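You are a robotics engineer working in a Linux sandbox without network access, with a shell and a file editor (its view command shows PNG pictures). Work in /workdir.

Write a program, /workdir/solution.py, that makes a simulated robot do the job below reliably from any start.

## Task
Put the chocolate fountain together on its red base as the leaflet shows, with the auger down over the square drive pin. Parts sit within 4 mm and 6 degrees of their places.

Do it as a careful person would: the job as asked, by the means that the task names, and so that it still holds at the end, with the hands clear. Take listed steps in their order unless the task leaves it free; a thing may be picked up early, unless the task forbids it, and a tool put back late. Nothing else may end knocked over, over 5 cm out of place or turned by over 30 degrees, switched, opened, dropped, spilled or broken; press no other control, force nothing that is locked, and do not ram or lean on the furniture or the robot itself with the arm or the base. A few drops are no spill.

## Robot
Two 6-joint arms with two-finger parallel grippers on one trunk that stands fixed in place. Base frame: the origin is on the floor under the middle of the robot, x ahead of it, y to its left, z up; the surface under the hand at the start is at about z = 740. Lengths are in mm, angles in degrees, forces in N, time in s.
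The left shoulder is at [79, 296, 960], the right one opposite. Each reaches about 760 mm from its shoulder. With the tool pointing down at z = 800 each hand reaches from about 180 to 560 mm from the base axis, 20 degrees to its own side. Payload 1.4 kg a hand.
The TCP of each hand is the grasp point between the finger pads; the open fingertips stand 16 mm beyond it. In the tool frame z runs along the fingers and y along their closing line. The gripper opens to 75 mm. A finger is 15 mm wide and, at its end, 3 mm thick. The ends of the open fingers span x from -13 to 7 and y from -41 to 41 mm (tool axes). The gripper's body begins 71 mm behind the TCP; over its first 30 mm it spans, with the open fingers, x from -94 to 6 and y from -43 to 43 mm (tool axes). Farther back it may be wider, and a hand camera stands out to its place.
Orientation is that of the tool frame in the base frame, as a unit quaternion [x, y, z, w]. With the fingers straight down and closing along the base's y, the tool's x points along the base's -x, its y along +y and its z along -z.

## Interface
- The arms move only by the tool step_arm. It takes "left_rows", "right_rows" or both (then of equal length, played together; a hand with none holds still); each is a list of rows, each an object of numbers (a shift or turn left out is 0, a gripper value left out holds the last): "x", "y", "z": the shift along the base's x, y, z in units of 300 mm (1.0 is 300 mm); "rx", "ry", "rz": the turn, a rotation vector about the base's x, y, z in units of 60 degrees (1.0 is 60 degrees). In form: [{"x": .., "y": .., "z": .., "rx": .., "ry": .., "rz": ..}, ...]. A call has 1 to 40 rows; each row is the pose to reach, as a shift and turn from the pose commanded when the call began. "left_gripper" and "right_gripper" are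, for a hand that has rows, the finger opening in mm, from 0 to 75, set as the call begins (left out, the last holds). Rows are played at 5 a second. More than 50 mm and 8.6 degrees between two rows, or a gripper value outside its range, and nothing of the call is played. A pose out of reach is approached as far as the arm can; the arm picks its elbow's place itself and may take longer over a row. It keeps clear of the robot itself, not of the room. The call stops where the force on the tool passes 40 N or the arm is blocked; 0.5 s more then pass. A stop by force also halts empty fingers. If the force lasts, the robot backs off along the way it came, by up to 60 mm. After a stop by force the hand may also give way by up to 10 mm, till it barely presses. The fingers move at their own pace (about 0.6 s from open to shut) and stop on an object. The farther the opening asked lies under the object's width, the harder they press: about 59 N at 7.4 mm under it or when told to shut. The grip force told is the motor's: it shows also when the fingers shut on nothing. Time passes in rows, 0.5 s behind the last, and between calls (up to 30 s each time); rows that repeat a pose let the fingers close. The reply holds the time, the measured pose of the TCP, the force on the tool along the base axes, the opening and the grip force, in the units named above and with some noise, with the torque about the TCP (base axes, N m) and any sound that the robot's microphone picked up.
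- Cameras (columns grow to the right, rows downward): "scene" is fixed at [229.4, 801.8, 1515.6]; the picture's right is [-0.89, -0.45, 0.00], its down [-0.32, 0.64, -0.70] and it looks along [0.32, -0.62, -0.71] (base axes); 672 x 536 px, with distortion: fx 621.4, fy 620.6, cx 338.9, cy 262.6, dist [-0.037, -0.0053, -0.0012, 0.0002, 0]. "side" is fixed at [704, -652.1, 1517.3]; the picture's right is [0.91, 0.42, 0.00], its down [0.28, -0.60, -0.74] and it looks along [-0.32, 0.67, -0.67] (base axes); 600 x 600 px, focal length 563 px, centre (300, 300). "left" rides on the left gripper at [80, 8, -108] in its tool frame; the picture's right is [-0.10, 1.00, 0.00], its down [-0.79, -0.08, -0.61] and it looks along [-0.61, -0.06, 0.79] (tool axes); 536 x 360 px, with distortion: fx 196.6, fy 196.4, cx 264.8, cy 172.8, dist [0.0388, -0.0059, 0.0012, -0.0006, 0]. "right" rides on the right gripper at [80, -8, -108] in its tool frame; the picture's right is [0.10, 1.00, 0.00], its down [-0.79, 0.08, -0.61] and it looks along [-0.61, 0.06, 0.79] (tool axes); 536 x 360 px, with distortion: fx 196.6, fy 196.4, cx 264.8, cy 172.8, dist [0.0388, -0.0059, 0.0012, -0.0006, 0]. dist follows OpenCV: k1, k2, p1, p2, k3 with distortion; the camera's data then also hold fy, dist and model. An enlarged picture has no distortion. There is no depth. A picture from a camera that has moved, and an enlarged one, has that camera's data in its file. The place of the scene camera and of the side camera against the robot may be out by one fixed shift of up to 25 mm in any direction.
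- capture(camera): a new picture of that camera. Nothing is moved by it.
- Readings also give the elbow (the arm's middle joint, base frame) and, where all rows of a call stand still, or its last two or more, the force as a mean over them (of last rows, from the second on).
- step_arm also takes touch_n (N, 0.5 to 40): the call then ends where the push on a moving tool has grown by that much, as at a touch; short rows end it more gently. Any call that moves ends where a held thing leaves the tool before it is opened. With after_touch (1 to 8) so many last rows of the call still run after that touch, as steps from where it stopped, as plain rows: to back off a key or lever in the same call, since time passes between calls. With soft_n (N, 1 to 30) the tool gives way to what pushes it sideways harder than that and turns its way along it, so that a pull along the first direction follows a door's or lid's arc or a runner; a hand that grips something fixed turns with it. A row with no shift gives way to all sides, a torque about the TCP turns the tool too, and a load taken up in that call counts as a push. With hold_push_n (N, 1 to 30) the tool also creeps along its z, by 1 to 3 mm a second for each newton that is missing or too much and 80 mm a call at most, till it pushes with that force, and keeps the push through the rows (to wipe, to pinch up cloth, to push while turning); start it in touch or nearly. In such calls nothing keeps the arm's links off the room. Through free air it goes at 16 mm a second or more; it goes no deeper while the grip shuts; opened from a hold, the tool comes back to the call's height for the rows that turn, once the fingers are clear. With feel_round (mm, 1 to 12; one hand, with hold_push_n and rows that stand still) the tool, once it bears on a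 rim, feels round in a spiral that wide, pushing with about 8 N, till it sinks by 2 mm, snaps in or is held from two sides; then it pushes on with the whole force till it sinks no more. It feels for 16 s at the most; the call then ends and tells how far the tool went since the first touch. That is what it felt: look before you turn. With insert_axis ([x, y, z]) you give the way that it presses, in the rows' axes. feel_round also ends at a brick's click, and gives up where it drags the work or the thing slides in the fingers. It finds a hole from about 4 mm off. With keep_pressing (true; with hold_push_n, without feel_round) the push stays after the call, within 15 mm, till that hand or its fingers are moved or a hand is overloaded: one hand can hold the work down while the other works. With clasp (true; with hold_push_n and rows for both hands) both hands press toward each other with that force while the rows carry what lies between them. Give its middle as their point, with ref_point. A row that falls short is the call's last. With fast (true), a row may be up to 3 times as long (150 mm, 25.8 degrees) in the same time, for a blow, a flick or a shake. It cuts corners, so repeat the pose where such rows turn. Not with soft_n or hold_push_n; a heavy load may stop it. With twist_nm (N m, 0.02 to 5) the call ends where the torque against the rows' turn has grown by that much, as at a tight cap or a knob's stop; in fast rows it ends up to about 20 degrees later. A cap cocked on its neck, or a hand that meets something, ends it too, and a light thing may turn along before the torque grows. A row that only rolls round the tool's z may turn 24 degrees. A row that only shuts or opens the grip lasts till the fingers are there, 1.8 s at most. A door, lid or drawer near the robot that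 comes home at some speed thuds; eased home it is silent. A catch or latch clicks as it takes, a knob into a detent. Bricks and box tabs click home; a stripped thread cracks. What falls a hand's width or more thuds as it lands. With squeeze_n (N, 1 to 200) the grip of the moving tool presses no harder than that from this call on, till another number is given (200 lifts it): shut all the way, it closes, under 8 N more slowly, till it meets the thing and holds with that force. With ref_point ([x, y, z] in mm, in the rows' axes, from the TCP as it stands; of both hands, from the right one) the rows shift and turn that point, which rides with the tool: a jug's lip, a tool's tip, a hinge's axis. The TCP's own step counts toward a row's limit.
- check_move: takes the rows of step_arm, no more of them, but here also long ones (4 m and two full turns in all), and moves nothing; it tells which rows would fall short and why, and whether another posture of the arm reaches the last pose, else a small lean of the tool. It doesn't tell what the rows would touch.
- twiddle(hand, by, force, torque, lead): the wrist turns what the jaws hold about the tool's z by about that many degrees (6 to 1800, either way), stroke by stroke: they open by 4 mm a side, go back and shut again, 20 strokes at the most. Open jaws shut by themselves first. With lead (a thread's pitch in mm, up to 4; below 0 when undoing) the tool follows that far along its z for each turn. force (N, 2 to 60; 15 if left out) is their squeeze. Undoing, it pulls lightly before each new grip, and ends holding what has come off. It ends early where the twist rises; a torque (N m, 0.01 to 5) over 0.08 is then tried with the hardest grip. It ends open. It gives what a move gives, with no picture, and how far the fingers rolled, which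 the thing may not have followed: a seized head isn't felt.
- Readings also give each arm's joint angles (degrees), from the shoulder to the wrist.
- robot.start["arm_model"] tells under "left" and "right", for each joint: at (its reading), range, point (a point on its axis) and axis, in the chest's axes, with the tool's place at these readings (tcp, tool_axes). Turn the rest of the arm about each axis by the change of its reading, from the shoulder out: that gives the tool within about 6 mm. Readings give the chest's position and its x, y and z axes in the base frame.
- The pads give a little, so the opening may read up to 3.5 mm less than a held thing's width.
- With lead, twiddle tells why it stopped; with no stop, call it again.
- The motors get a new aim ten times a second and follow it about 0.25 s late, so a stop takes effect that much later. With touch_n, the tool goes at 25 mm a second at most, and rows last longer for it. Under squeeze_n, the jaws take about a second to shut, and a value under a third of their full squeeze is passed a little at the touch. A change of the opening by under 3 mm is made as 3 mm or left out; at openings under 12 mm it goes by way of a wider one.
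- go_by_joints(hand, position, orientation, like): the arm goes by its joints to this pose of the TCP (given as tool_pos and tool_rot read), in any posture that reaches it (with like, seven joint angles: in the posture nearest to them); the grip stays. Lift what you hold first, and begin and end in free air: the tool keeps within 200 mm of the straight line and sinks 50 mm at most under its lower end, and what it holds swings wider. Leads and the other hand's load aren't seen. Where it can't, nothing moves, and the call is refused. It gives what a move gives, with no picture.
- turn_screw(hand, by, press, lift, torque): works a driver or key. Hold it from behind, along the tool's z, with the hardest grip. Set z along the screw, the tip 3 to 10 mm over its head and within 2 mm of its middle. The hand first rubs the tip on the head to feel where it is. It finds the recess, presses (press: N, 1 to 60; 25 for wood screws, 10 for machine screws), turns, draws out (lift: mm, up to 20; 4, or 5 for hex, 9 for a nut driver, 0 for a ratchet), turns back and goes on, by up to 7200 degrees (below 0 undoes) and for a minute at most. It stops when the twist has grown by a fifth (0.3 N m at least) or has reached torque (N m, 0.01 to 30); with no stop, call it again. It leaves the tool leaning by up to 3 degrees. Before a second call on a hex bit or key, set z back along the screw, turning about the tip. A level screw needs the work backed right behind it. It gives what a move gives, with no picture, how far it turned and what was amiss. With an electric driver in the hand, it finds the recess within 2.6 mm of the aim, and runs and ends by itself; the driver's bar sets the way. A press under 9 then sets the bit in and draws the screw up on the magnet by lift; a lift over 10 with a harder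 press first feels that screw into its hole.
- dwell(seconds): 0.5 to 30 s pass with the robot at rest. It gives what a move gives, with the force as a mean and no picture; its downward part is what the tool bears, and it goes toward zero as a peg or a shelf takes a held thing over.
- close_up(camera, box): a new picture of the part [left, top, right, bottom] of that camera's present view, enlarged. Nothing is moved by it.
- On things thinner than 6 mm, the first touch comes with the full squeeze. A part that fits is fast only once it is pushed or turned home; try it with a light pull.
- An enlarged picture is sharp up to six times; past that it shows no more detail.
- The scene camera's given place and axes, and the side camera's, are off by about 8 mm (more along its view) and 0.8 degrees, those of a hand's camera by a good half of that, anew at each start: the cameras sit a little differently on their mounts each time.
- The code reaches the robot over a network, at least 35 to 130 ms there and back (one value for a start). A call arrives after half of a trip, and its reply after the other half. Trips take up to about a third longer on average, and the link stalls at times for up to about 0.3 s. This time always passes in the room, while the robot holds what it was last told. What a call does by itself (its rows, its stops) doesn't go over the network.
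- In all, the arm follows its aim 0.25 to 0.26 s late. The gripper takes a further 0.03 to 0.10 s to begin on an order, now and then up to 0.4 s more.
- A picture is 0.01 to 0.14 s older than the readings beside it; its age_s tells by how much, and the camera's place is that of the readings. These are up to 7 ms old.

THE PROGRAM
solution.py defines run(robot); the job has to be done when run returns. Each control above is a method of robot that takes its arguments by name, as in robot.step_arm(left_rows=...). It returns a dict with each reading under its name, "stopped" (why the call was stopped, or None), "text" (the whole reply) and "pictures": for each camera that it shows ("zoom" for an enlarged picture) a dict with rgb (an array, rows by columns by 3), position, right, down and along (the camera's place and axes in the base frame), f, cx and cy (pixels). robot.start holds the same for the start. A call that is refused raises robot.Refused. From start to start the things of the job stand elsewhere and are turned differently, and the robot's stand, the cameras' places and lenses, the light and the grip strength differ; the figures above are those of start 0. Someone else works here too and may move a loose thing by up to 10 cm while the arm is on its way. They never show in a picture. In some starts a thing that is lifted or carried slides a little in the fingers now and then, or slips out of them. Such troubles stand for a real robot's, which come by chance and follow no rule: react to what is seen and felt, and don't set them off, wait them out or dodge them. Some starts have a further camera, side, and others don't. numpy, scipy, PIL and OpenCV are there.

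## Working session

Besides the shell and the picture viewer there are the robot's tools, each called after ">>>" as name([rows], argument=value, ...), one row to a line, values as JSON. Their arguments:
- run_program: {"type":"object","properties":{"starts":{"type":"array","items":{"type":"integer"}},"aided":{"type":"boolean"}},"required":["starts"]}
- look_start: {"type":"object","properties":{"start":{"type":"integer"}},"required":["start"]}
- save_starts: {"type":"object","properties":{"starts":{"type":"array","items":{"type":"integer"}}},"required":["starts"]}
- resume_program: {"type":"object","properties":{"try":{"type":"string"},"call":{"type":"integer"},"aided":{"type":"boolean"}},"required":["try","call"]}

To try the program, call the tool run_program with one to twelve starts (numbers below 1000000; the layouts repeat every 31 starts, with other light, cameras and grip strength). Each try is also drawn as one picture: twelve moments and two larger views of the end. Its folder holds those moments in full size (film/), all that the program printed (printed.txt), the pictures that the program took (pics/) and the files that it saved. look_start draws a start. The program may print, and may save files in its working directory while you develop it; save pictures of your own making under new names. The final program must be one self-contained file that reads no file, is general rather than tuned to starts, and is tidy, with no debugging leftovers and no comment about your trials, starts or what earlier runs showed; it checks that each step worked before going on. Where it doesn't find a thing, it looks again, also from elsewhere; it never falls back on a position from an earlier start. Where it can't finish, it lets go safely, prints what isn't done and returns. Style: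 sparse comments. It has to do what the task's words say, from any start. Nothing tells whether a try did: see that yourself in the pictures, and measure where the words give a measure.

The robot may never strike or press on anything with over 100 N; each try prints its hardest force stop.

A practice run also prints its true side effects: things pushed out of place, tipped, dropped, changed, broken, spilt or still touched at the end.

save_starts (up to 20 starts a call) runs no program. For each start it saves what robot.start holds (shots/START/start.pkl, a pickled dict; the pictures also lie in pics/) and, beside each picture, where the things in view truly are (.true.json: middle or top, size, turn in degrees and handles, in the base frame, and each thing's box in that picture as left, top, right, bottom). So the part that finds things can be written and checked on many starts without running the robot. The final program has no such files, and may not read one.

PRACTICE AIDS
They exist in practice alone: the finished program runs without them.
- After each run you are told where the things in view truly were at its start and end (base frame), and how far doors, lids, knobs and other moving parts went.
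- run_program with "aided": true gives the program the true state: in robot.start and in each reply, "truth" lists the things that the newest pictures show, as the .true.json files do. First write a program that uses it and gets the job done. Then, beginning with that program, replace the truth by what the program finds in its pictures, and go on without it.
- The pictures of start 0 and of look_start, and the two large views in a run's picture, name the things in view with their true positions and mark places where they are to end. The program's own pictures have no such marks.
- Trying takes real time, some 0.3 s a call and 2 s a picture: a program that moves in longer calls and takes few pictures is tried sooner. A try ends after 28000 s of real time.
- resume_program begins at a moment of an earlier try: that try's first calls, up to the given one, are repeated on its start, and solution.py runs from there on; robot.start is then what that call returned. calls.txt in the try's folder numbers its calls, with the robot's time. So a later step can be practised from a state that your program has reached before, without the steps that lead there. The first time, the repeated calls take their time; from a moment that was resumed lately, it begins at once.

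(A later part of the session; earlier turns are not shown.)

```bash
cd /workdir; ls; ls dev; wc -l dev/*.py; cat dev/build.py; cat dev/p1_shapes.py
```

```text
dev
lay.py
pics
runs
shots
solution.py
start0
v
build.py
core0.py
debug.py
dv.py
e1.py
e2.py
err_005_start0.pkl
err_005_start12.pkl
fake.py
m1.py
m2.py
m3.py
m4.py
m4b.py
m5.py
mont.py
p1_shapes.py
p2_vision.py
p3_robot.py
p4_belief.py
p5_plan.py
p6_cell.py
p7_job.py
poses0.pkl
prof0.py
rp.py
t.py
t_err.py
t_fing.py
t_kf.py
t_plan.py
t_scan.py
x_base.py
     5 dev/build.py
    59 dev/core0.py
    59 dev/debug.py
     7 dev/dv.py
    40 dev/e1.py
    17 dev/e2.py
    15 dev/fake.py
    34 dev/m1.py
    41 dev/m2.py
    68 dev/m3.py
    30 dev/m4.py
    30 dev/m4b.py
    36 dev/m5.py
    13 dev/mont.py
   236 dev/p1_shapes.py
   249 dev/p2_vision.py
   129 dev/p3_robot.py
    90 dev/p4_belief.py
   171 dev/p5_plan.py
   307 dev/p6_cell.py
   182 dev/p7_job.py
    11 dev/prof0.py
    17 dev/rp.py
    21 dev/t.py
    26 dev/t_err.py
    31 dev/t_fing.py
    47 dev/t_kf.py
    22 dev/t_plan.py
    19 dev/t_scan.py
    39 dev/x_base.py
  2051 total
import sys,glob,re
src=''.join(open(f).read() for f in sorted(glob.glob('/workdir/dev/p[0-9]_*.py')))
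if 'final' in sys.argv: src=''.join(l for l in src.splitlines(True) if not l.rstrip().endswith('#D'))
else: src+=open('/workdir/dev/debug.py').read()
compile(src,'solution.py','exec'); open('/workdir/solution.py','w').write(src); print(src.count('\n'),'lines')
"""Builds the chocolate fountain in the leaflet's order.

Outlines of the known parts are fitted to the cameras' pictures. One Kalman filter joins the fits: it holds the
places of the parts and the errors of the arms and cameras. Lengths are in mm, angles in radians.
"""
import copy
import functools
import itertools
from collections import namedtuple

import cv2
import numpy as np
from scipy.spatial import ConvexHull, cKDTree
from scipy.spatial.distance import cdist
from scipy.spatial.transform import Rotation

DEG = np.pi / 180
UP = np.array([0.0, 0.0, 1.0])
TABLE_Z = 740.0


def turn(vector):
    return cv2.Rodrigues(np.asarray(vector, float))[0]


def turn_vector(R):
    return Rotation.from_matrix(R).as_rotvec()


def length(v):
    return np.linalg.norm(v, axis=-1)


def unit(v):
    return v / np.maximum(length(v), 1e-12)[..., None]


def skew(v):
    return np.array([[0, -v[2], v[1]], [v[2], 0, -v[0]], [-v[1], v[0], 0]])


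def wrap(angle, period=2 * np.pi):
    return (angle + period / 2) % period - period / 2


def righting(axis, goal=UP):
    """The least turn that takes axis to goal, as a rotation vector."""
    normal = np.cross(axis, goal)
    return unit(normal) * np.arctan2(length(normal), axis @ goal)


# ---------------------------------------------------------------- shapes

class Lathe:
    """A solid of revolution, from its section (radius, height, is a crease), counter-clockwise."""
    period = 0.0

    def __init__(self, *section):
        section = np.array(section, float)
        self.line, self.crease = section[:, :2], section[:, 2] > 0
        self.run = np.roll(self.line, -1, 0) - self.line
        self.normal = unit(self.run[:, ::-1] * [1, -1])
        self.radius, self.height = self.line.max(0)
        self.middle = UP * self.height / 2
        self.size = np.hypot(self.radius, self.height / 2)
        air = cv2.fillPoly(np.ones((300, 180), np.uint8), [np.int32(np.round(self.line + [0, 70]))], 0)
        self.gaps = cv2.distanceTransform(air, cv2.DIST_L2, cv2.DIST_MASK_PRECISE)

    def distance(self, points):
        r, z = np.hypot(points[..., 0], points[..., 1]) + 0.5, points[..., 2] + 70.5
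        return self.gaps[np.clip(z, 0, 299).astype(int), np.minimum(r, 179).astype(int)]

    def balls(self):
        """Small balls strewn over the surface."""
        heights = np.linspace(0, self.height, 2 + int(self.height / 20))
        section = [(np.flatnonzero(self.gaps[int(z) + 70] == 0).max(), z) for z in heights]
        a = np.linspace(0, 2 * np.pi, 8 + int(self.radius / 6), endpoint=False)
        return np.array([(r * np.cos(b), r * np.sin(b), z, 2) for r, z in section for b in a])

    def candidates(self, eye, step):
        away, bearing = max(np.hypot(*eye[:2]), 1e-6), np.arctan2(eye[1], eye[0])
        found = []
        for i, (r, z) in enumerate(self.line):
            if r > 0:
                count = max(8, int(2 * np.pi * r / step))
                a = (np.arange(count) + 0.5) * 2 * np.pi / count
                pair = self.normal[[i, i - 1]]
                if not self.crease[i]:
                    facing = pair[:, :1] * (away * np.cos(a) - r) + pair[:, 1:] * (eye[2] - z)
                    a = a[facing[0] * facing[1] < 0]
                c, s, n = np.cos(a + bearing), np.sin(a + bearing), unit(pair.sum(0))
                found.append(np.array([r * c, r * s, z + 0 * c, -s, c, 0 * c, n[0] * c, n[0] * s, n[1] + 0 * c]).T)
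            nr, nz = self.normal[i]
            graze = (r - nz * (eye[2] - z) / nr) / away if nr > 0.05 else 1
            if abs(graze) < 1:
                count = max(1, int(length(self.run[i]) / step))
                rz = self.line[i] + (np.arange(count)[:, None] + 0.5) / count * self.run[i]
                for a in bearing + np.arccos(graze) * np.array([1, -1]):
                    spoke = np.array([[np.cos(a), np.sin(a), 0], UP])
                    rest = np.r_[unit(self.run[i]) @ spoke, self.normal[i] @ spoke]
                    found.append(np.hstack([rz @ spoke, np.tile(rest, (count, 1))]))
        return np.vstack(found)

    def edges(self, eye, step):
        """Points and tangents of the creases and outlines that are seen from eye."""
        found = self.candidates(eye, step)
        found = found[~self.hides(found[:, :3] + 0.25 * found[:, 6:], eye)]
        return found[:, :3], found[:, 3:6]

    def hides(self, points, eye):
        ray, far = unit(eye - points), length(eye - points)[:, None]
        rise = np.where(np.abs(self.run[:, 1]) < 0.01, 0.01, self.run[:, 1])
        slope = self.run[:, 0] / rise
        r0, r1 = self.line[:, 0] + slope * (points[:, 2:] - self.line[:, 1]), slope * ray[:, 2:]
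        a = (ray[:, :2] ** 2).sum(1, keepdims=True) - r1 ** 2
        b = (points[:, :2] * ray[:, :2]).sum(1, keepdims=True) - r0 * r1
        square = b * b - a * ((points[:, :2] ** 2).sum(1, keepdims=True) - r0 ** 2)
        root, a = np.sqrt(np.maximum(square, 0)), np.where(np.abs(a) < 1e-12, 1e-12, a)
        hit = np.zeros(len(points), bool)
        for t in ((-b - root) / a, (-b + root) / a):
            along = (points[:, 2:] + t * ray[:, 2:] - self.line[:, 1]) / rise
            hit |= ((square > 0) & (t > 0.05) & (t < far) & (along >= 0) & (along <= 1)).any(1)
        return hit


class Auger(Lathe):
    """A shaft with a right-handed flight that starts on the x axis, square to the socket."""
    period = 2 * np.pi
    PITCH, FIRST, LAST = 28.0, 26.0, 138.0

    def __init__(self):
        super().__init__((0, 0, 0), (8.5, 0, 1), (8.5, 21, 1), (5, 24, 0), (5, 142, 0), (3, 146, 1), (0, 146, 0))
        self.radius = 13.2

    def flight(self, z):
        return np.interp(z, [124, self.LAST], [self.radius, 6.5])

    def candidates(self, eye, step):
        z = np.arange(self.FIRST, self.LAST, step * self.PITCH / 88)
        a = 2 * np.pi * (z - self.FIRST) / self.PITCH
        spoke = np.c_[np.cos(a), np.sin(a), 0 * a]
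        rim = spoke * self.flight(z)[:, None] + z[:, None] * UP
        tangent = unit(np.gradient(rim, axis=0))
        flights = [np.hstack([rim + side * UP, tangent, spoke + side * UP]) for side in (1, -1)]
        return np.vstack([super().candidates(eye, step)] + flights)

    def hides(self, points, eye):
        ray = unit(eye - points)
        near = np.maximum(-(points[:, :2] * ray[:, :2]).sum(1) / np.maximum(1 - ray[:, 2] ** 2, 1e-3) - 22, 0)
        path = points[:, None] + ray[:, None] * (near[:, None] + np.arange(0.4, 44, 0.8))[..., None]
        x, y, z = np.moveaxis(path, -1, 0)
        over = wrap(z - self.FIRST - np.arctan2(y, x) * self.PITCH / (2 * np.pi), self.PITCH)
        inside = (np.abs(over) < 1) & (np.hypot(x, y) < self.flight(z - over)) & (z > self.FIRST) & (z < self.LAST)
        return super().hides(points, eye) | inside.any(1)


class Block:
    """A convex solid, from its corners."""

    def __init__(self, corners, period=2 * np.pi):
        self.corners, self.period = np.array(corners, float), period
        hull = ConvexHull(self.corners)
        self.planes = hull.equations
        self.middle = self.corners.mean(0)
        self.size = length(self.corners - self.middle).max()
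        self.creases = [(np.delete(face, k), [i, j]) for i, face in enumerate(hull.simplices)
                        for k, j in enumerate(hull.neighbors[i])
                        if i < j and self.planes[i, :3] @ self.planes[j, :3] < 0.99]

    def distance(self, points):
        return (points @ self.planes[:, :3].T + self.planes[:, 3]).max(-1)

    def edges(self, eye, step):
        facing = self.planes @ np.r_[eye, 1] > 0
        return strokes([self.corners[ends] for ends, faces in self.creases if facing[faces].any()], step)

    def hides(self, points, eye):
        start, end = points @ self.planes[:, :3].T + self.planes[:, 3], self.planes @ np.r_[eye, 1]
        cross = start / np.where(np.abs(start - end) < 1e-9, 1e-9, start - end)
        enter, leave = np.where(start > end, cross, 0).max(1), np.where(start <= end, cross, 1).min(1)
        return np.maximum(enter, 0) < np.minimum(leave, 1)


class Wire:
    """Bare line segments."""
    period = 2 * np.pi

    def __init__(self, segments):
        self.segments = np.array(segments, float)
        self.middle = self.segments.mean((0, 1))
        self.size = length(self.segments - self.middle).max()

    def edges(self, eye, step):
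        return strokes(self.segments, step)


def strokes(segments, step):
    points, tangents = [np.zeros((0, 3))], [np.zeros((0, 3))]
    for a, b in segments:
        count = max(1, int(length(b - a) / step))
        points.append(a + (np.arange(count)[:, None] + 0.5) / count * (b - a))
        tangents.append(np.tile(unit(b - a), (count, 1)))
    return np.vstack(points), np.vstack(tangents)


def box(xs, ys, zs):
    return list(itertools.product(xs, ys, zs))


SHAPES = {
    'base': Lathe((0, 0, 0), (80, 0, 1), (80, 6, 1), (79, 6, 0), (79, 48, 0), (76.3, 57, 0), (73.6, 64.5, 0),
                  (71.8, 67.3, 0), (68, 70, 0), (8, 70, 1), (8, 91, 1), (7, 92, 1), (0, 92, 0)),
    'pin': Block(box((-3.5, 3.5), (-3.5, 3.5), (92, 106)) + box((-1.8, 1.8), (-1.8, 1.8), (110,)), np.pi / 2),
    'bowl': Lathe((8.4, 0, 1), (76, 0, 0), (79.2, 3, 0), (99, 40, 1), (92.55, 40, 1), (78, 7, 0), (74, 4, 0),
                  (14, 4, 1), (14, 13, 0), (11.7, 18.2, 1), (8.3, 18.2, 1)),
    'auger': Auger(),
    'long tube': Lathe((14.7, 0, 1), (18, 0, 1), (18, 56, 1), (22, 60, 1), (22, 62, 1), (18, 62, 1), (18, 103, 1),
                       (16.5, 105, 1), (14.7, 105, 1)),
    'large tier': Lathe((67, 0, 0), (70, 0, 1), (65.2, 7.1, 0), (57.6, 14.9, 0), (48.3, 20.4, 0), (36, 24.3, 0),
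                        (22, 26, 1), (22, 40, 1), (18.5, 40, 1), (18.5, 23.6, 1), (47, 18, 0)),
    'short tube': Lathe((18.5, 0, 1), (22, 0, 1), (22, 16, 1), (18, 18, 1), (18, 36, 1), (22, 40, 1), (22, 42, 1),
                        (18, 42, 1), (18, 74, 1), (16.5, 76, 1), (14.7, 76, 1), (14.7, 14, 1), (18.5, 14, 1)),
    'small tier': Lathe((47, 0, 0), (50, 0, 1), (47.1, 6.2, 0), (42.9, 11.9, 0), (37.9, 16.8, 0), (30, 20.5, 0),
                        (22, 22, 1), (22, 36, 1), (18.5, 36, 1), (18.5, 19.8, 1), (36, 15, 0)),
    'crown': Lathe((18.5, 0, 1), (22, 0, 1), (22, 14, 1), (28, 22, 1), (28, 31, 1), (24.9, 31, 1), (24.9, 24, 1),
                   (14.7, 16, 1), (14.7, 12, 1), (18.5, 12, 1)),
    'peg block': Block(box((-35, 35), (-35, 35), (0, 12)), np.pi / 2),
    'leaflet': Block(box((-96, -94), (-210, 210), (8,)) + box((55.5, 57.5), (-210, 210), (263,))),
}
SOLIDS = {
    **SHAPES,
    'base': Lathe((0, 0, 0), (82, 0, 0), (82, 55, 0), (70, 70, 0), (8, 70, 0), (8, 110, 0), (0, 110, 0)),
    'auger': Lathe((0, 0, 0), (13.2, 0, 0), (13.2, 128, 0), (4, 146, 0), (0, 146, 0)),
    'peg block': Block(box((-35, 35), (-35, 35), (0, 12)) + box((-4, 4), (-4, 4), (30,))),
    'leaflet': Block(box((-98, 98), (-210, 210), (0,)) + box((52, 98), (-210, 210), (266,))),
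}
```

```bash
cd /workdir; cat dev/p2_vision.py; cat dev/p3_robot.py
```

```text
# ---------------------------------------------------------------- pictures

class View:
    """A picture without distortion. Poses here are in its camera's frame: x right, y down, z ahead."""

    def __init__(self, picture):
        rgb = np.ascontiguousarray(picture['rgb'])
        self.f, self.centre = picture['f'], np.array([picture['cx'], picture['cy']]) - 0.5
        self.size = np.array(rgb.shape[1::-1])
        if picture.get('dist') is not None:
            lens = np.array([[self.f, 0, self.centre[0]], [0, picture['fy'], self.centre[1]], [0, 0, 1]])
            plain = np.array([[self.f, 0, self.centre[0]], [0, self.f, self.centre[1]], [0, 0, 1]])
            maps = cv2.initUndistortRectifyMap(lens, np.array(picture['dist'], float), None, plain,
                                               rgb.shape[1::-1], cv2.CV_32FC1)
            rgb = cv2.remap(rgb, *maps, cv2.INTER_CUBIC, borderMode=cv2.BORDER_REPLICATE)
        self.rgb = rgb
        self.image = cv2.GaussianBlur(rgb.astype(np.float32), (0, 0), 0.7)
        self.grain = 1.5 * np.median(length(self.image[::3, 2::3][:, :-1] - self.image[::3, :-2:3][:, :-1])) / 3.5
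        u, _, vt = np.linalg.svd(np.array([picture['right'], picture['down'], picture['along']]).T)
        self.R, self.p = u @ vt, np.array(picture['position'], float)
        self.cache = {}

    def pixels(self, points):
        return points[..., :2] / np.maximum(points[..., 2:], 1.0) * self.f + self.centre

    def shows(self, points, border=3):
        uv = self.pixels(points)
        return (points[..., 2] > 15) & (uv > border).all(-1) & (uv < self.size - 1 - border).all(-1)

    def normals(self, points, tangents):
        return unit(self.pixels(points + 0.01 * tangents) - self.pixels(points))[..., ::-1] * [1, -1]

    def responses(self, shrink):
        """For eight directions, how much each pixel stands out as an edge across that direction."""
        if shrink not in self.cache:
            image = cv2.resize(self.image, None, fx=1 / shrink, fy=1 / shrink, interpolation=cv2.INTER_AREA)
            gx, gy = cv2.Sobel(image, -1, 1, 0) / 8, cv2.Sobel(image, -1, 0, 1) / 8
            xx, xy, yy = (gx * gx).mean(2), (gx * gy).mean(2), (gy * gy).mean(2)
            maps = []
            for a in np.arange(8) * np.pi / 8:
                c, s = float(np.cos(a)), float(np.sin(a))
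                across = np.maximum(xx * c * c + 2 * xy * c * s + yy * s * s, 0)
                edge = np.maximum(np.sqrt(across) - 1.3 * np.sqrt(np.maximum(xx + yy - across, 0)), 0)
                edge = edge / (edge + np.float32(2 + self.grain))
                maps.append(cv2.GaussianBlur(edge, (0, 0), 0.8) - cv2.GaussianBlur(edge, (0, 0), 6))
            self.cache[shrink] = np.array(maps)
        return self.cache[shrink]

    def crossings(self, uv, normals, reach):
        """Offsets and strengths of the edges met along each normal."""
        steps = np.arange(-reach - 1, reach + 1.01, 0.5)
        line = 0
        for side in (-1.5, 0, 1.5):
            at = (uv + side * normals[:, ::-1] * [1, -1])[:, None] + steps[:, None] * normals[:, None]
            line = line + cv2.remap(self.image, at.astype(np.float32), None, cv2.INTER_LINEAR,
                                    borderMode=cv2.BORDER_REPLICATE)
        slope = length(line[:, 2:] - line[:, :-2]) / (3 * np.sqrt(3))
        a, b, c = slope[:, :-2], slope[:, 1:-1], slope[:, 2:]
        peak = (b > a) & (b >= c)
        return steps[2:-2] + 0.25 * (a - c) / np.where(peak, a - 2 * b + c, -1), np.where(peak, b, 0)


def direction_bins(normals):
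    return np.round(np.arctan2(normals[..., 1], normals[..., 0]) * 8 / np.pi).astype(int) % 8


def hidden(points, screens):
    """Which points (camera frame) lie behind one of the screens: (shape, R, t) or an array of balls."""
    out, ray, far = np.zeros(len(points), bool), unit(points), length(points)
    for screen in screens:
        balls = screen if isinstance(screen, np.ndarray) else \
            np.r_[screen[1] @ screen[0].middle + screen[2], screen[0].size][None]
        along = np.clip(ray @ balls[:, :3].T, 0, far[:, None])
        near = (length(along[..., None] * ray[:, None] - balls[:, :3]) < balls[:, 3]).any(1) & ~out
        if near.any() and not isinstance(screen, np.ndarray):
            shape, R, t = screen
            near[near] = shape.hides((points[near] - t) @ R, -t @ R)
        out |= near
    return out


def outline(view, shape, R, t, screens, spacing):
    """The shape's visible edge points and tangents, in its own frame, about spacing pixels apart."""
    distance = max(length(R @ shape.middle + t), 60)
    points, tangents = shape.edges(-t @ R, spacing * distance / view.f)
    keep = view.shows(points @ R.T + t)
    keep[keep] = ~hidden(points[keep] @ R.T + t, screens)
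    return points[keep], tangents[keep]


def shifted(shape, R, t, step):
    """The pose after a shift of the shape's middle and a turn about it."""
    turned = turn(step[3:]) @ R
    return turned, t + step[:3] + (R - turned) @ shape.middle


def difference(shape, R, t, R0, t0):
    return np.r_[t - t0 + (R - R0) @ shape.middle, turn_vector(R @ R0.T)]


def edge_rates(view, points, normals, middle):
    """Pixels that each edge point moves along its normal, per shift and turn about the middle."""
    pull = np.c_[normals, -(normals * points[:, :2]).sum(1) / points[:, 2]] * view.f / points[:, 2:]
    return np.c_[pull, np.cross(points - middle, pull)]


def guesses(view, shape, R, t, spread, screens, count):
    """Searches the poses within the covariance spread. Gives the best few as (score, R, t)."""
    points, tangents = outline(view, shape, R, t, screens, 4)
    if len(points) < 12:
        return []
    middle, seen = R @ shape.middle + t, points @ R.T + t
    shrink = int(np.clip(np.ptp(view.pixels(seen), axis=0).max() / 130 + 0.5, 1, 3))
    pick = np.unique(np.linspace(0, len(points) - 1, 150).astype(int))
    points, tangents, seen = points[pick], tangents[pick], seen[pick]
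    normals = view.normals(seen, tangents @ R.T)
    slide = np.array([edge_rates(view, seen, 0 * normals + axis, middle).mean(0) for axis in np.eye(2)]) / shrink
    warp = edge_rates(view, seen, normals, middle) / shrink - normals @ slide
    values, vectors = np.linalg.eigh(spread)
    root = vectors * np.sqrt(np.maximum(values, 0))
    values, axes = np.linalg.eigh(root.T @ warp.T @ warp @ root / len(warp))
    sigmas, axes = np.sqrt(np.maximum(values, 1e-9)), root @ axes
    pitch = 1.0
    while np.prod(2 * (2.6 * sigmas / pitch).astype(int) + 1.0) > 500:
        pitch *= 1.15
    reach = (2.6 * sigmas / pitch).astype(int)
    grid = np.array(list(itertools.product(*[np.arange(-n, n + 1) * pitch / s for n, s in zip(reach, sigmas)])))
    rest = slide @ (axes * np.where(reach > 0, pitch / sigmas / 2, 1))
    play = rest @ rest.T + 2 * np.eye(2)
    wx, wy = np.minimum(3.2 * np.sqrt(np.diag(play)), 70).astype(int)
    offsets = np.stack(np.meshgrid(np.arange(-wx, wx + 1), np.arange(-wy, wy + 1)), -1)
    penalty = 0.004 * ((offsets @ np.linalg.inv(play)) * offsets).sum(-1)
    maps = np.pad(view.responses(shrink), ((0, 0), (2 * wy + 1,) * 2, (2 * wx + 1,) * 2))
    windows = np.lib.stride_tricks.sliding_window_view(maps, penalty.shape, (1, 2))
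    found = []
    for u in grid[length(grid) < 3.2]:
        R1, t1 = shifted(shape, R, t, axes @ u)
        seen = points @ R1.T + t1
        x, y = np.round((view.pixels(seen) + 0.5) / shrink - 0.5).astype(int).T + [[wx + 1], [wy + 1]]
        score = windows[direction_bins(view.normals(seen, tangents @ R1.T)), np.clip(y, 0, windows.shape[1] - 1),
                        np.clip(x, 0, windows.shape[2] - 1)].mean(0) - penalty
        best = np.unravel_index(score.argmax(), score.shape)
        t1 = t1 + np.r_[offsets[best] * shrink * seen[:, 2].mean() / view.f, 0]
        found.append((score[best] - 0.004 * u @ u, R1, t1, view.pixels(points @ R1.T + t1)))
    chosen = []
    for guess in sorted(found, key=lambda g: -g[0]):
        if all(length(guess[3] - other[3]).mean() > 2 * shrink for other in chosen):
            chosen.append(guess)
        if len(chosen) == count:
            break
    return [guess[:3] for guess in chosen]


class Fit:
    """A pose drawn onto the picture's edges, with its information and how much of the outline supports it."""

    def __init__(self, view, shape, R, t, prior, screens, widths=(5, 4, 3, 2.5, 2, 1.6, 1.2, 1, 0.8, 0.8, 0.8)):
        self.R, self.t, self.support, self.count, self.merit, self.strain = R, t, 0.0, 0, -np.inf, 0.0
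        R0, t0, spread = prior
        firmness = np.linalg.inv(spread + np.diag([0.3 ** 2] * 3 + [(0.15 * DEG) ** 2] * 3))
        faint = 1.2 + 1.5 * view.grain
        for k, width in enumerate(widths):
            if k % 3 == 0:
                points, tangents = outline(view, shape, self.R, self.t, screens, 3.5)
                if len(points) < 12:
                    return
            seen = points @ self.R.T + self.t
            uv, normals = view.pixels(seen), view.normals(seen, tangents @ self.R.T)
            if k % 3 == 0:
                alone = self.apart(uv, normals)
            offsets, strengths = view.crossings(uv, normals, int(3 * width + 3))
            clear = strengths ** 2 / (strengths ** 2 + faint ** 2)
            best = np.arange(len(uv)), (clear * strengths ** 0.5 * np.exp(-0.5 * (offsets / width) ** 2)).argmax(1)
            miss = offsets[best]
            weight = 2 * alone * clear[best] / (1 + (miss / (0.8 * width)) ** 2) ** 2
            rates = edge_rates(view, seen, normals, self.R @ shape.middle + self.t)
            self.information, pull = rates.T @ (rates * weight[:, None]), rates.T @ (weight * miss)
            away = difference(shape, self.R, self.t, R0, t0)
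            step = np.linalg.solve(self.information + firmness, pull - firmness @ away)
            self.R, self.t = shifted(shape, self.R, self.t, step)
            self.pull = pull - self.information @ step
        near = [(clear * np.exp(-0.5 * ((offsets - d) / 0.7) ** 2)).max(1) for d in (0, -3.5, 3.5)]
        self.count = len(uv)
        self.support = np.average(near[0] - 0.5 * np.minimum(near[1], near[2]), weights=alone)
        self.strain = np.sqrt(away @ firmness @ away)
        self.merit = self.support * self.count / (self.count + 25) - 0.004 * self.strain ** 2

    @staticmethod
    def apart(uv, normals):
        """Low weights for edges so close together that the picture merges them."""
        pairs = cKDTree(uv).query_pairs(3.2, output_type='ndarray')
        i, j = pairs.T
        gap = np.abs(((uv[i] - uv[j]) * unit(normals[i] + normals[j] * np.sign(
            (normals[i] * normals[j]).sum(1, keepdims=True)))).sum(1))
        weight = np.ones(len(uv))
        weight[pairs[(gap > 0.5) & (gap < 2.6)].ravel()] = 0.25
        return weight


def locate(view, shape, R, t, spread, screens, any_spin=False):
    """The best fit of the shape around the expected pose, or None."""
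    priors = [(R, t, spread)]
    if any_spin and shape.period:
        count = max(6, int(shape.period / (30 * DEG)))
        spin = np.r_[0, 0, 0, R[:, 2]] * shape.period / count / 2
        priors = [(R @ turn(UP * shape.period * k / count), t, spread + np.outer(spin, spin)) for k in range(count)]
    starts = [(guess, prior) for prior in priors for guess in guesses(view, shape, *prior, screens, 4)]
    starts = sorted(starts, key=lambda s: -s[0][0])[:4 if len(priors) == 1 else 6]
    fits = [Fit(view, shape, *guess[1:], prior, screens) for guess, prior in starts
            if guess[0] > 0.6 * starts[0][0][0]]
    return max(fits, key=lambda fit: fit.merit, default=None)


def scan(view, camera, shape, xs, ys, z, screens, turns=(np.eye(3),)):
    """Edge scores of the shape standing at each (x, y): the best over the turns, which turn, and the share seen."""
    Rc, pc = camera
    score = np.zeros((len(xs), len(ys)), np.float32)
    which, share = np.zeros(score.shape, int), score.copy()
    feet = (np.stack(np.broadcast_arrays(xs[:, None], ys, z), -1) - pc) @ Rc
    middles = feet + (turns[0] @ shape.middle) @ Rc
    visible = view.shows(middles, 0)
    visible[visible] = ~hidden(middles[visible], screens)
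    cell = max(8, int(0.13 * np.median(length(feet)) / (xs[1] - xs[0])))
    for i, j in itertools.product(range(0, len(xs), cell), range(0, len(ys), cell)):
        part = np.s_[i:i + cell, j:j + cell]
        if not visible[part].any():
            continue
        foot = feet[part][visible[part]]
        t = foot.mean(0)
        scale = view.f / length(t)
        shrink = int(np.clip(scale * (xs[1] - xs[0]) / 2 + 0.5, 1, 4))
        maps, scores, shares = view.responses(shrink), [], []
        for R in turns:
            R = Rc.T @ R
            points, tangents = shape.edges(-t @ R, 2.5 * shrink / scale)
            pick = np.unique(np.linspace(0, len(points) - 1, 110).astype(int))
            points, tangents = points[pick] @ R.T, tangents[pick] @ R.T
            seen = (foot[:, None] + points).astype(np.float32)
            x, y = (((seen[..., k] / np.maximum(seen[..., 2], 1) * view.f + float(view.centre[k]) + 0.5)
                     / shrink).astype(int) for k in range(2))
            inside = (x >= 1) & (x < maps.shape[2] - 1) & (y >= 1) & (y < maps.shape[1] - 1)
            at = (direction_bins(view.normals(points + t, tangents)) * maps.shape[1] + y) * maps.shape[2] + x
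            scores.append((maps.ravel()[at * inside] * inside).sum(1) / (len(points) + 10))
            shares.append(inside.mean(1))
        score[part][visible[part]], which[part][visible[part]] = np.max(scores, 0), np.argmax(scores, 0)
        share[part][visible[part]] = shares[0]
    return score, which, share


# ---------------------------------------------------------------- the arms

HANDS = ('left', 'right')
SIDE = {'left': 1, 'right': -1}
MOUNT = {hand: np.array([60.0, 300.0 * SIDE[hand], 960.0]) for hand in HANDS}
WRIST = np.array([-44.0, 0.0, -166.5])
UPPER_ARM, FOREARM, WRIST_LINK = 264.0, 252.2, 73.9
JOINT_LIMITS = np.array([(-125, 125), (-60, 118), (34, 175), (-88, 88), (-88, 88), (-118, 118)]) * DEG
WIDE_OPEN = 75.0
CAMERA_AT = np.array([80.0, 0.0, -108.0])
STAND = [Block(box((-110, 172), (-430, 430), (790, 847))), Block(box((-76, -28), (-24, 24), (847, 1700)))]

FINGER_EDGE = np.array([(-39, 1.4, -24), (-17.6, 0.3, 2.7), (-7.6, 0.1, 12.5), (-3, 0, 15.2), (6.5, 0.3, 16),
                        (6.5, 2.5, 16), (6, 2.8, 15.4), (6.2, 7.5, -11.2), (6.8, 22.5, -47.6)])
FINGER_ROOT = np.array([(7, 22.5, -62), (7, 0, -62), (-62, 0, -50), (-90, 0, -62), (-90, 12, -66)])
FINGER_BALLS = np.array([(0, 1.5, 9, 7.5), (-4, 3, -4, 11), (-2, 7, -22, 10), (-20, 4, -18, 12), (-2, 12, -44, 13),
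                         (-25, 7, -42, 15), (-48, 5, -46, 14), (-76, 5, -60, 15)])
PALM = Block(box((-94, 6), (-48, 48), (-101, -60)))
PALM_BALLS = np.array([(x, y, -78, 19) for x in (-11, -44, -77) for y in (-30, 0, 30)]
                      + [(-44, 0, z, 34) for z in (-105, -135, -165)] + [(-85, 0, -95, 20)])
CAMERA_BALLS = np.array([(x, 0, -132 + x / 7, 9) for x in range(0, 75, 14)] + [(87, 8, -118, 20)])


def frame(R=np.eye(3), t=0.0):
    T = np.zeros(np.broadcast_shapes(np.shape(R)[:-2], np.shape(t)[:-1]) + (4, 4))
    T[..., :3, :3], T[..., :3, 3], T[..., 3, 3] = R, t, 1
    return T


def split(T):
    return T[..., :3, :3], T[..., :3, 3]


def moved(T, shift):
    return frame(T[..., :3, :3], T[..., :3, 3] + shift)


def carry(T, points):
    return points @ np.swapaxes(T[..., :3, :3], -1, -2) + T[..., None, :3, 3]


def carry_balls(T, balls):
    centres = carry(T, balls[..., :3])
    return np.concatenate([centres, np.broadcast_to(balls[..., 3:], centres.shape[:-1] + (1,))], -1)


def dot(a, b):
    return (a * b).sum(-1)


def aim(bearing, tilt):
    """Tool axes with the fingers tilted from straight down towards the bearing and closing level."""
    bearing, tilt = np.broadcast_arrays(bearing, tilt)
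    y = np.stack([-np.sin(bearing), np.cos(bearing), 0 * bearing], -1)
    z = np.stack([np.sin(tilt) * np.cos(bearing), np.sin(tilt) * np.sin(bearing), -np.cos(tilt)], -1)
    return np.stack([np.cross(y, z), y, z], -1)


def bearing_from(origin, points):
    return np.arctan2(points[..., 1] - origin[1], points[..., 0] - origin[0])


def on_both_fingers(points, opening):
    return [(points + np.eye(points.shape[1])[1] * opening / 2) * np.r_[1, side, 1, 1][:points.shape[1]]
            for side in (1, -1)]


def finger_wire(opening):
    return Wire([pair for edge in on_both_fingers(FINGER_EDGE, opening) for pair in zip(edge, edge[1:])])


@functools.lru_cache
def hand_blocks(opening):
    pieces = (FINGER_EDGE[1:-1], np.vstack([FINGER_EDGE[[0, 1, -2]], (6.5, 0, -11)]),
              np.vstack([FINGER_EDGE[[0, -2, -1]], (6.5, 0, -11), FINGER_ROOT]))
    return [Block(corners) for piece in pieces for corners in on_both_fingers(piece, opening)] + [PALM]


def hand_balls(hand):
    return np.vstack([PALM_BALLS, CAMERA_BALLS * [1, SIDE[hand], 1, 1]])


def finger_balls(opening):
    return np.vstack(on_both_fingers(FINGER_BALLS, opening))


class Posture:
    """The elbow-up posture of an arm for one tool pose or many, as the motors read them."""

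    def __init__(self, hand, T):
        self.hand, self.T = hand, T
        R, tcp = split(T)
        self.wrist = tcp + R @ WRIST
        out = unit((self.wrist - MOUNT[hand]) * [1, 1, 0])
        self.side = np.cross(UP, out)
        swing = dot(R[..., 2], self.side)
        link = unit(R[..., 2] - swing[..., None] * self.side)
        self.hinge = np.cross(self.side, link)
        self.shoulder, self.knuckle = MOUNT[hand] + 20 * out, self.wrist - WRIST_LINK * link

        def lean(v):
            return np.arctan2(dot(v, out), v[..., 2])

        far = length(self.knuckle - self.shoulder)
        upper = lean(self.knuckle - self.shoulder) - np.arccos(
            np.clip((UPPER_ARM ** 2 + far ** 2 - FOREARM ** 2) / (2 * UPPER_ARM * far), -1, 1))
        self.elbow = self.shoulder + UPPER_ARM * (np.sin(upper)[..., None] * out + np.cos(upper)[..., None] * UP)
        bend = wrap(lean(self.knuckle - self.elbow) - upper) + 13.76 * DEG
        self.angles = np.stack([bearing_from(MOUNT[hand], self.wrist), upper, bend, wrap(lean(link) - upper - bend),
                                np.arcsin(np.clip(swing, -1, 1)),
                                np.arctan2(dot(self.hinge, R[..., 1]), dot(self.hinge, R[..., 0]))], -1)
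        self.slack = np.minimum(self.angles - JOINT_LIMITS[:, 0], JOINT_LIMITS[:, 1] - self.angles).min(-1)
        self.slack = np.where(length((self.wrist - MOUNT[hand])[..., :2]) < 110, -1, self.slack)

    def screws(self):
        """Shift and turn of the tool, along its own axes, per turn of each joint."""
        R, tcp = split(self.T)
        axes = np.array([UP, self.side, self.side, self.side, self.hinge, R[:, 2]])
        points = np.array([MOUNT[self.hand], self.shoulder, self.elbow, self.knuckle, self.wrist, self.wrist])
        return np.hstack([np.cross(axes, tcp - points) @ R, axes @ R]).T

    def balls(self):
        balls = [(self.wrist - along * self.hinge, 36) for along in (48, 72)]
        balls += [(self.knuckle + share * (self.wrist - self.knuckle), 42) for share in (0, 0.5)]
        for a, b in ((self.shoulder, self.elbow), (self.elbow, self.knuckle)):
            balls += [(a + share * (b - a), 47) for share in np.arange(6) / 6]
        return np.stack([np.concatenate([c, np.full(c.shape[:-1] + (1,), r)], -1) for c, r in balls], -2)
```

```bash
cd /workdir; cat dev/p4_belief.py; cat dev/p5_plan.py
```

```text
# ---------------------------------------------------------------- the filter

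def inverse(T):
    return np.linalg.inv(T)


def adjoint(T):
    R, t = split(T)
    return np.block([[R, skew(t) @ R], [0 * R, R]])


def doubt(shift, degrees):
    """A covariance from standard deviations of shift and turn."""
    return np.diag(np.r_[np.ones(3) * shift, np.ones(3) * degrees * DEG] ** 2)


def narrowed(spread, rates, sigma):
    """The covariance once rates @ state is known to within sigma."""
    cross = spread @ rates.T
    return spread - cross @ np.linalg.solve(rates @ cross + sigma ** 2 * np.eye(len(rates)), cross.T)


class Belief:
    """A Kalman filter over a tree of frames. A frame's error is a shift and a turn along its own axes."""

    def __init__(self):
        self.parent, self.nominal, self.basis, self.slot = {}, {}, {}, {}
        self.x, self.P = np.zeros(0), np.zeros((0, 0))

    def put(self, name, parent, pose, spread):
        if name not in self.slot:
            self.slot[name] = slice(len(self.x), len(self.x) + 6)
            self.x, self.P = np.pad(self.x, (0, 6)), np.pad(self.P, (0, 6))
        slot = self.slot[name]
        self.parent[name], self.nominal[name], self.basis[name] = parent, pose, np.eye(6)
        self.x[slot] = self.P[slot] = self.P[:, slot] = 0
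        self.loosen(name, spread)

    def loosen(self, name, spread):
        self.P[self.slot[name], self.slot[name]] += spread

    def spin(self, name, angle):
        """Turns the frame about its z axis, and leaves that turn in doubt."""
        slot, R = self.slot[name], turn(UP * angle)
        back = adjoint(frame(R.T))
        self.nominal[name] = self.nominal[name] @ frame(R)
        self.x[slot], self.P[slot] = back @ self.x[slot], back @ self.P[slot]
        self.P[:, slot] = self.P[:, slot] @ back.T
        self.loosen(name, doubt(0, (0, 0, 8)))

    def local(self, name):
        error = self.basis[name] @ self.x[self.slot[name]]
        return self.nominal[name] @ frame(turn(error[3:]), error[:3])

    def pose(self, name):
        return np.eye(4) if name is None else self.pose(self.parent[name]) @ self.local(name)

    def rates(self, name):
        rates = np.zeros((6, len(self.x)))
        while name is not None:
            rates[:, self.slot[name]] = adjoint(self.pose(name)) @ self.basis[name]
            name = self.parent[name]
        return rates

    def relative(self, viewer, name, point):
        """The frame as the viewer has it, and how a point of it shifts and turns with the state."""
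        A, B = self.pose(viewer), self.pose(name)
        at = frame(A[:3, :3], B[:3, :3] @ point + B[:3, 3])
        return inverse(A) @ B, adjoint(inverse(at)) @ (self.rates(name) - self.rates(viewer))

    def expect(self, viewer, name, point):
        T, rates = self.relative(viewer, name, point)
        return T, rates @ self.P @ rates.T

    def fuse(self, camera, name, shape, fit, focal):
        middle = fit.R @ shape.middle + fit.t
        pixel = length(middle) / focal
        floor = doubt(0.12 + 0.15 * pixel, 0.15 + (0.06 + 0.15 * pixel) / shape.size / DEG)
        floor[:3, :3] += np.outer(middle, middle) * (0.001 + (0.1 + 0.2 * pixel) / shape.size) ** 2
        soften = np.linalg.inv(np.eye(6) + fit.information @ floor)
        firmness, start = soften @ fit.information, self.x.copy()
        for _ in range(3):
            T, rates = self.relative(camera, name, shape.middle)
            pull = soften @ fit.pull + firmness @ (difference(shape, fit.R, fit.t, *split(T)) + rates @ (self.x - start))
            gain = self.P @ rates.T @ np.linalg.inv(np.eye(6) + firmness @ rates @ self.P @ rates.T)
            self.x = start + gain @ pull
        self.P = self.P - gain @ firmness @ rates @ self.P
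        self.P = (self.P + self.P.T) / 2


# ---------------------------------------------------------------- planning

# tips: height of the fingertips on the part; width: across the grip; tilts: least, best and most tilt of the hand;
# seat: height of its foot on the fountain; mouth: height of its foot where the close fit begins
Part = namedtuple('Part', 'tips width tilts seat mouth')
PARTS = {
    'bowl': Part(5.8, 28, (15, 30, 40), 70, 92),
    'auger': Part(62, 26, (45, 55, 88), 92, 110),
    'long tube': Part(65, 36, (45, 52, 80), 74, 92),
    'large tier': Part(28, 44, (40, 50, 60), 112.4, 155.4),
    'short tube': Part(45, 36, (35, 48, 70), 165, 179),
    'small tier': Part(24, 44, (30, 45, 60), 187.2, 221.2),
    'crown': Part(12, 56, (30, 45, 55), 229, 241),
}
TIP = np.array([6.5, 0, 16])
WAYS_IN = ((60, 50), (25, 70), (80, 20))
Plan = namedtuple('Plan', 'score hand grip standoff')


class Space:
    """What one arm has to keep clear of. Tool poses are true ones; error leads from the read pose to them."""

    def __init__(self, hand, error, things, others=None, floor=TABLE_Z):
        self.hand, self.things, self.others, self.floor = hand, things, others, floor
        self.undo = inverse(error)

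    def without(self, *names):
        other = copy.copy(self)
        other.things = {name: T for name, T in self.things.items() if name not in names}
        return other

    def gap(self, balls, floor=True):
        centres, radii = balls[..., :3], balls[..., 3]
        gaps = centres[..., 2] - (self.floor if floor else 0)
        for solid in STAND:
            gaps = np.minimum(gaps, solid.distance(centres))
        for name, T in self.things.items():
            local = (centres - T[:3, 3]) @ T[:3, :3]
            gaps = np.minimum(gaps, SOLIDS[name].distance(local))
            if name == 'leaflet':
                gaps = np.minimum(gaps, 110 - local[..., 0])
        if self.others is not None:
            apart = cdist(centres.reshape(-1, 3), self.others[:, :3]) - self.others[:, 3]
            gaps = np.minimum(gaps, apart.min(1).reshape(gaps.shape) - 15)
        return (gaps - radii).min(-1)

    def check(self, T, extra=None):
        """The least gap to anything, and the joints' room to their limits in degrees."""
        posture = Posture(self.hand, T @ self.undo)
        balls = hand_balls(self.hand) if extra is None else np.vstack([hand_balls(self.hand), extra])
        return self.gap(np.concatenate([carry_balls(T, balls), posture.balls()], -2)), posture.slack / DEG


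def grips(name, spins, tilts):
    """Tool poses in the part's frame, with the part's axis just behind the fingertips."""
    R = aim(spins, tilts)
    tip, ahead = R @ TIP, np.cross(R[..., 1], UP)
    return frame(R, (PARTS[name].tips - tip[..., 2:]) * UP + (2.5 - dot(tip, ahead))[..., None] * ahead)


def backed_off(T, back, up):
    return moved(T, up * UP - back * unit(T[..., :3, 2] * [1, 1, 0]))


def comfort(gap, slack):
    """Zero for a roomy pose, lower for a tight one, minus infinity for one that can't be had."""
    score = -(np.maximum(28 - gap, 0) / 10) ** 2 - (np.maximum(20 - slack, 0) / 10) ** 2
    return np.where((gap > 6) & (slack > 1), score, -np.inf)


def strain(space, T):
    angles = Posture(space.hand, T @ space.undo).angles
    return (angles[..., 4] / (35 * DEG)) ** 2 + (angles[..., 5] / (90 * DEG)) ** 2


def seat_scores(space, name, foot, rise, T):
    """Rates tool poses T that hold the part at foot, for the way down by rise and the retreat."""
    fingers = finger_balls(WIDE_OPEN)
    poses = np.stack([T, moved(T, UP * rise / 2), moved(T, UP * rise), backed_off(T, *WAYS_IN[1])])
    gap, slack = space.check(poses)
    under = [other for other, pose in space.things.items() if length(pose[:2, 3] - foot[:2]) < 15]
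    gap = np.minimum(gap, space.without(name, *under).gap(carry_balls(poses, fingers), False))
    return comfort(gap.min(0), slack.min(0)) - strain(space, T)


def plan_grip(space, name, pose, later=None, tilts=None):
    """The best grip on the part at pose. later is (space, foot, rise) of the place where it is to go."""
    least, best, most = PARTS[name].tilts
    tilts = np.arange(least, most + 1, 3) * DEG if tilts is None else tilts
    spins = np.arange(0, 360, 7.5) * DEG
    grip = grips(name, spins[:, None], tilts)
    score = -((tilts / DEG - best) / 20) ** 2 + 0 * spins[:, None]
    if later:
        there, foot, rise = later
        fits = seat_scores(there, name, foot, rise, moved(grip, foot))
        if name == 'auger':
            offset = turn_vector(there.things['base'][:3, :3])[2]
            score = score + np.max([seat_scores(there, name, foot, rise, frame(
                turn(UP * (offset + k * np.pi / 2)), foot) @ grip) for k in range(4)], 0)
        else:
            score = score + fits.max(0)
    T = pose @ grip
    keep = np.isfinite(score) & (Posture(space.hand, T @ space.undo).slack > 0)
    if not keep.any():
        return None
    grip, T, score = grip[keep], T[keep], score[keep] - strain(space, T[keep])
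    rest, fingers, plans = space.without(name), finger_balls(WIDE_OPEN), []
    for k, (back, up) in enumerate(WAYS_IN):
        poses = np.stack([T, moved(T, 35 * UP), backed_off(T, back / 2, up / 2), backed_off(T, back, up)])
        gap, slack = space.check(poses)
        gap = np.minimum(gap, rest.gap(carry_balls(poses, fingers), False) + 3)
        gap[-1] = np.minimum(gap[-1], space.gap(carry_balls(poses[-1], fingers)) + 5)
        total = score + comfort(gap.min(0), slack.min(0)) - 0.2 * k
        plans.append(Plan(total.max(), space.hand, grip[total.argmax()], (back, up)))
    plan = max(plans, key=lambda p: p.score)
    return plan if np.isfinite(plan.score) else None


def sweep(hand, stops, pace):
    """Poses from stop to stop, swinging round the arm's first joint."""
    bearings = [bearing_from(MOUNT[hand], T[:3, 3]) for T in stops]
    flat = [frame(turn(-UP * b)) @ moved(T, -MOUNT[hand]) for b, T in zip(bearings, stops)]
    poses = []
    for a, b, A, B in zip(bearings, bearings[1:], flat, flat[1:]):
        shift, twist = B[:3, 3] - A[:3, 3], turn_vector(B[:3, :3] @ A[:3, :3].T)
        far = np.hypot(length(shift), (b - a) * max(A[0, 3], B[0, 3]))
        count = int(max(far / pace, (abs(b - a) + length(twist)) / (5.5 * DEG))) + 1
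        share = np.arange(1, count + 1)[:, None] / count
        swing = frame(Rotation.from_rotvec(UP * (a + share * (b - a))).as_matrix(), MOUNT[hand])
        poses.append(swing @ frame(Rotation.from_rotvec(share * twist).as_matrix() @ A[:3, :3],
                                   A[:3, 3] + share * shift))
    return np.concatenate(poses)


def plan_route(space, start, goal, extra, pace):
    """The roomiest of a family of ways between two tool poses, or None."""
    hand, ends = space.hand, np.array([start, goal])
    bearings, radii = bearing_from(MOUNT[hand], ends[:, :3, 3]), length((ends[:, :3, 3] - MOUNT[hand])[:, :2])
    axes = [turn(-UP * b) @ T[:3, :3] for b, T in zip(bearings, ends)]
    options = [[]]
    for rise, pull, posed in itertools.product((0, 45, 90, 140, 200, 270), (None, 0, 90, 200),
                                               ((0, 1), (1, 1), (0, 0))):
        reach = radii if pull is None else [max(radii.min() - pull, 260)] * 2
        z = ends[:, 2, 3].max() + rise - MOUNT[hand][2]
        options.append([frame(turn(UP * b), MOUNT[hand]) @ frame(axes[k], [r, 0, z])
                        for b, r, k in zip(bearings, reach, posed)])
    end_gap, end_slack = (values.min() for values in space.check(ends, extra))
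    best, least = None, np.inf
    for poses in sorted((sweep(hand, [start, *vias, goal], pace) for vias in options), key=len):
        if len(poses) >= least:
            break
        gap, slack = space.check(poses, extra)
        cost = len(poses) + ((np.maximum(45 - gap, 0) / 10) ** 2 + (np.maximum(10 - slack, 0) / 4) ** 2).sum()
        if gap.min() > min(15, end_gap - 2) and slack.min() > min(2, end_slack - 1) and cost < least:
            best, least = poses, cost
    return best


def lookouts(space, point, distance, elevation, room):
    """Tool poses that have the point in the free half of the hand camera's picture, the best first."""
    ahead = bearing_from(MOUNT[space.hand], point)
    swing, far, pitch = (values.ravel() for values in np.meshgrid(
        np.arange(-75, 76, 15), distance * np.array([0.8, 1, 1.2, 1.45, 1.8]), elevation + np.arange(-10, 31, 10)))
    bearing = ahead + swing * DEG
    R = aim(bearing, np.maximum(70 - pitch, 8) * DEG)
    T = frame(R, point - far[:, None] * aim(bearing, (90 - pitch) * DEG)[..., 2] - R @ CAMERA_AT)
    gap, slack = space.check(T, finger_balls(WIDE_OPEN))
    cost = (swing / 50) ** 2 + (np.log(far / distance) / 0.3) ** 2 + ((pitch - elevation) / 20) ** 2
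    return [T[k] for k in np.argsort(cost) if gap[k] > room and slack[k] > 8]
```

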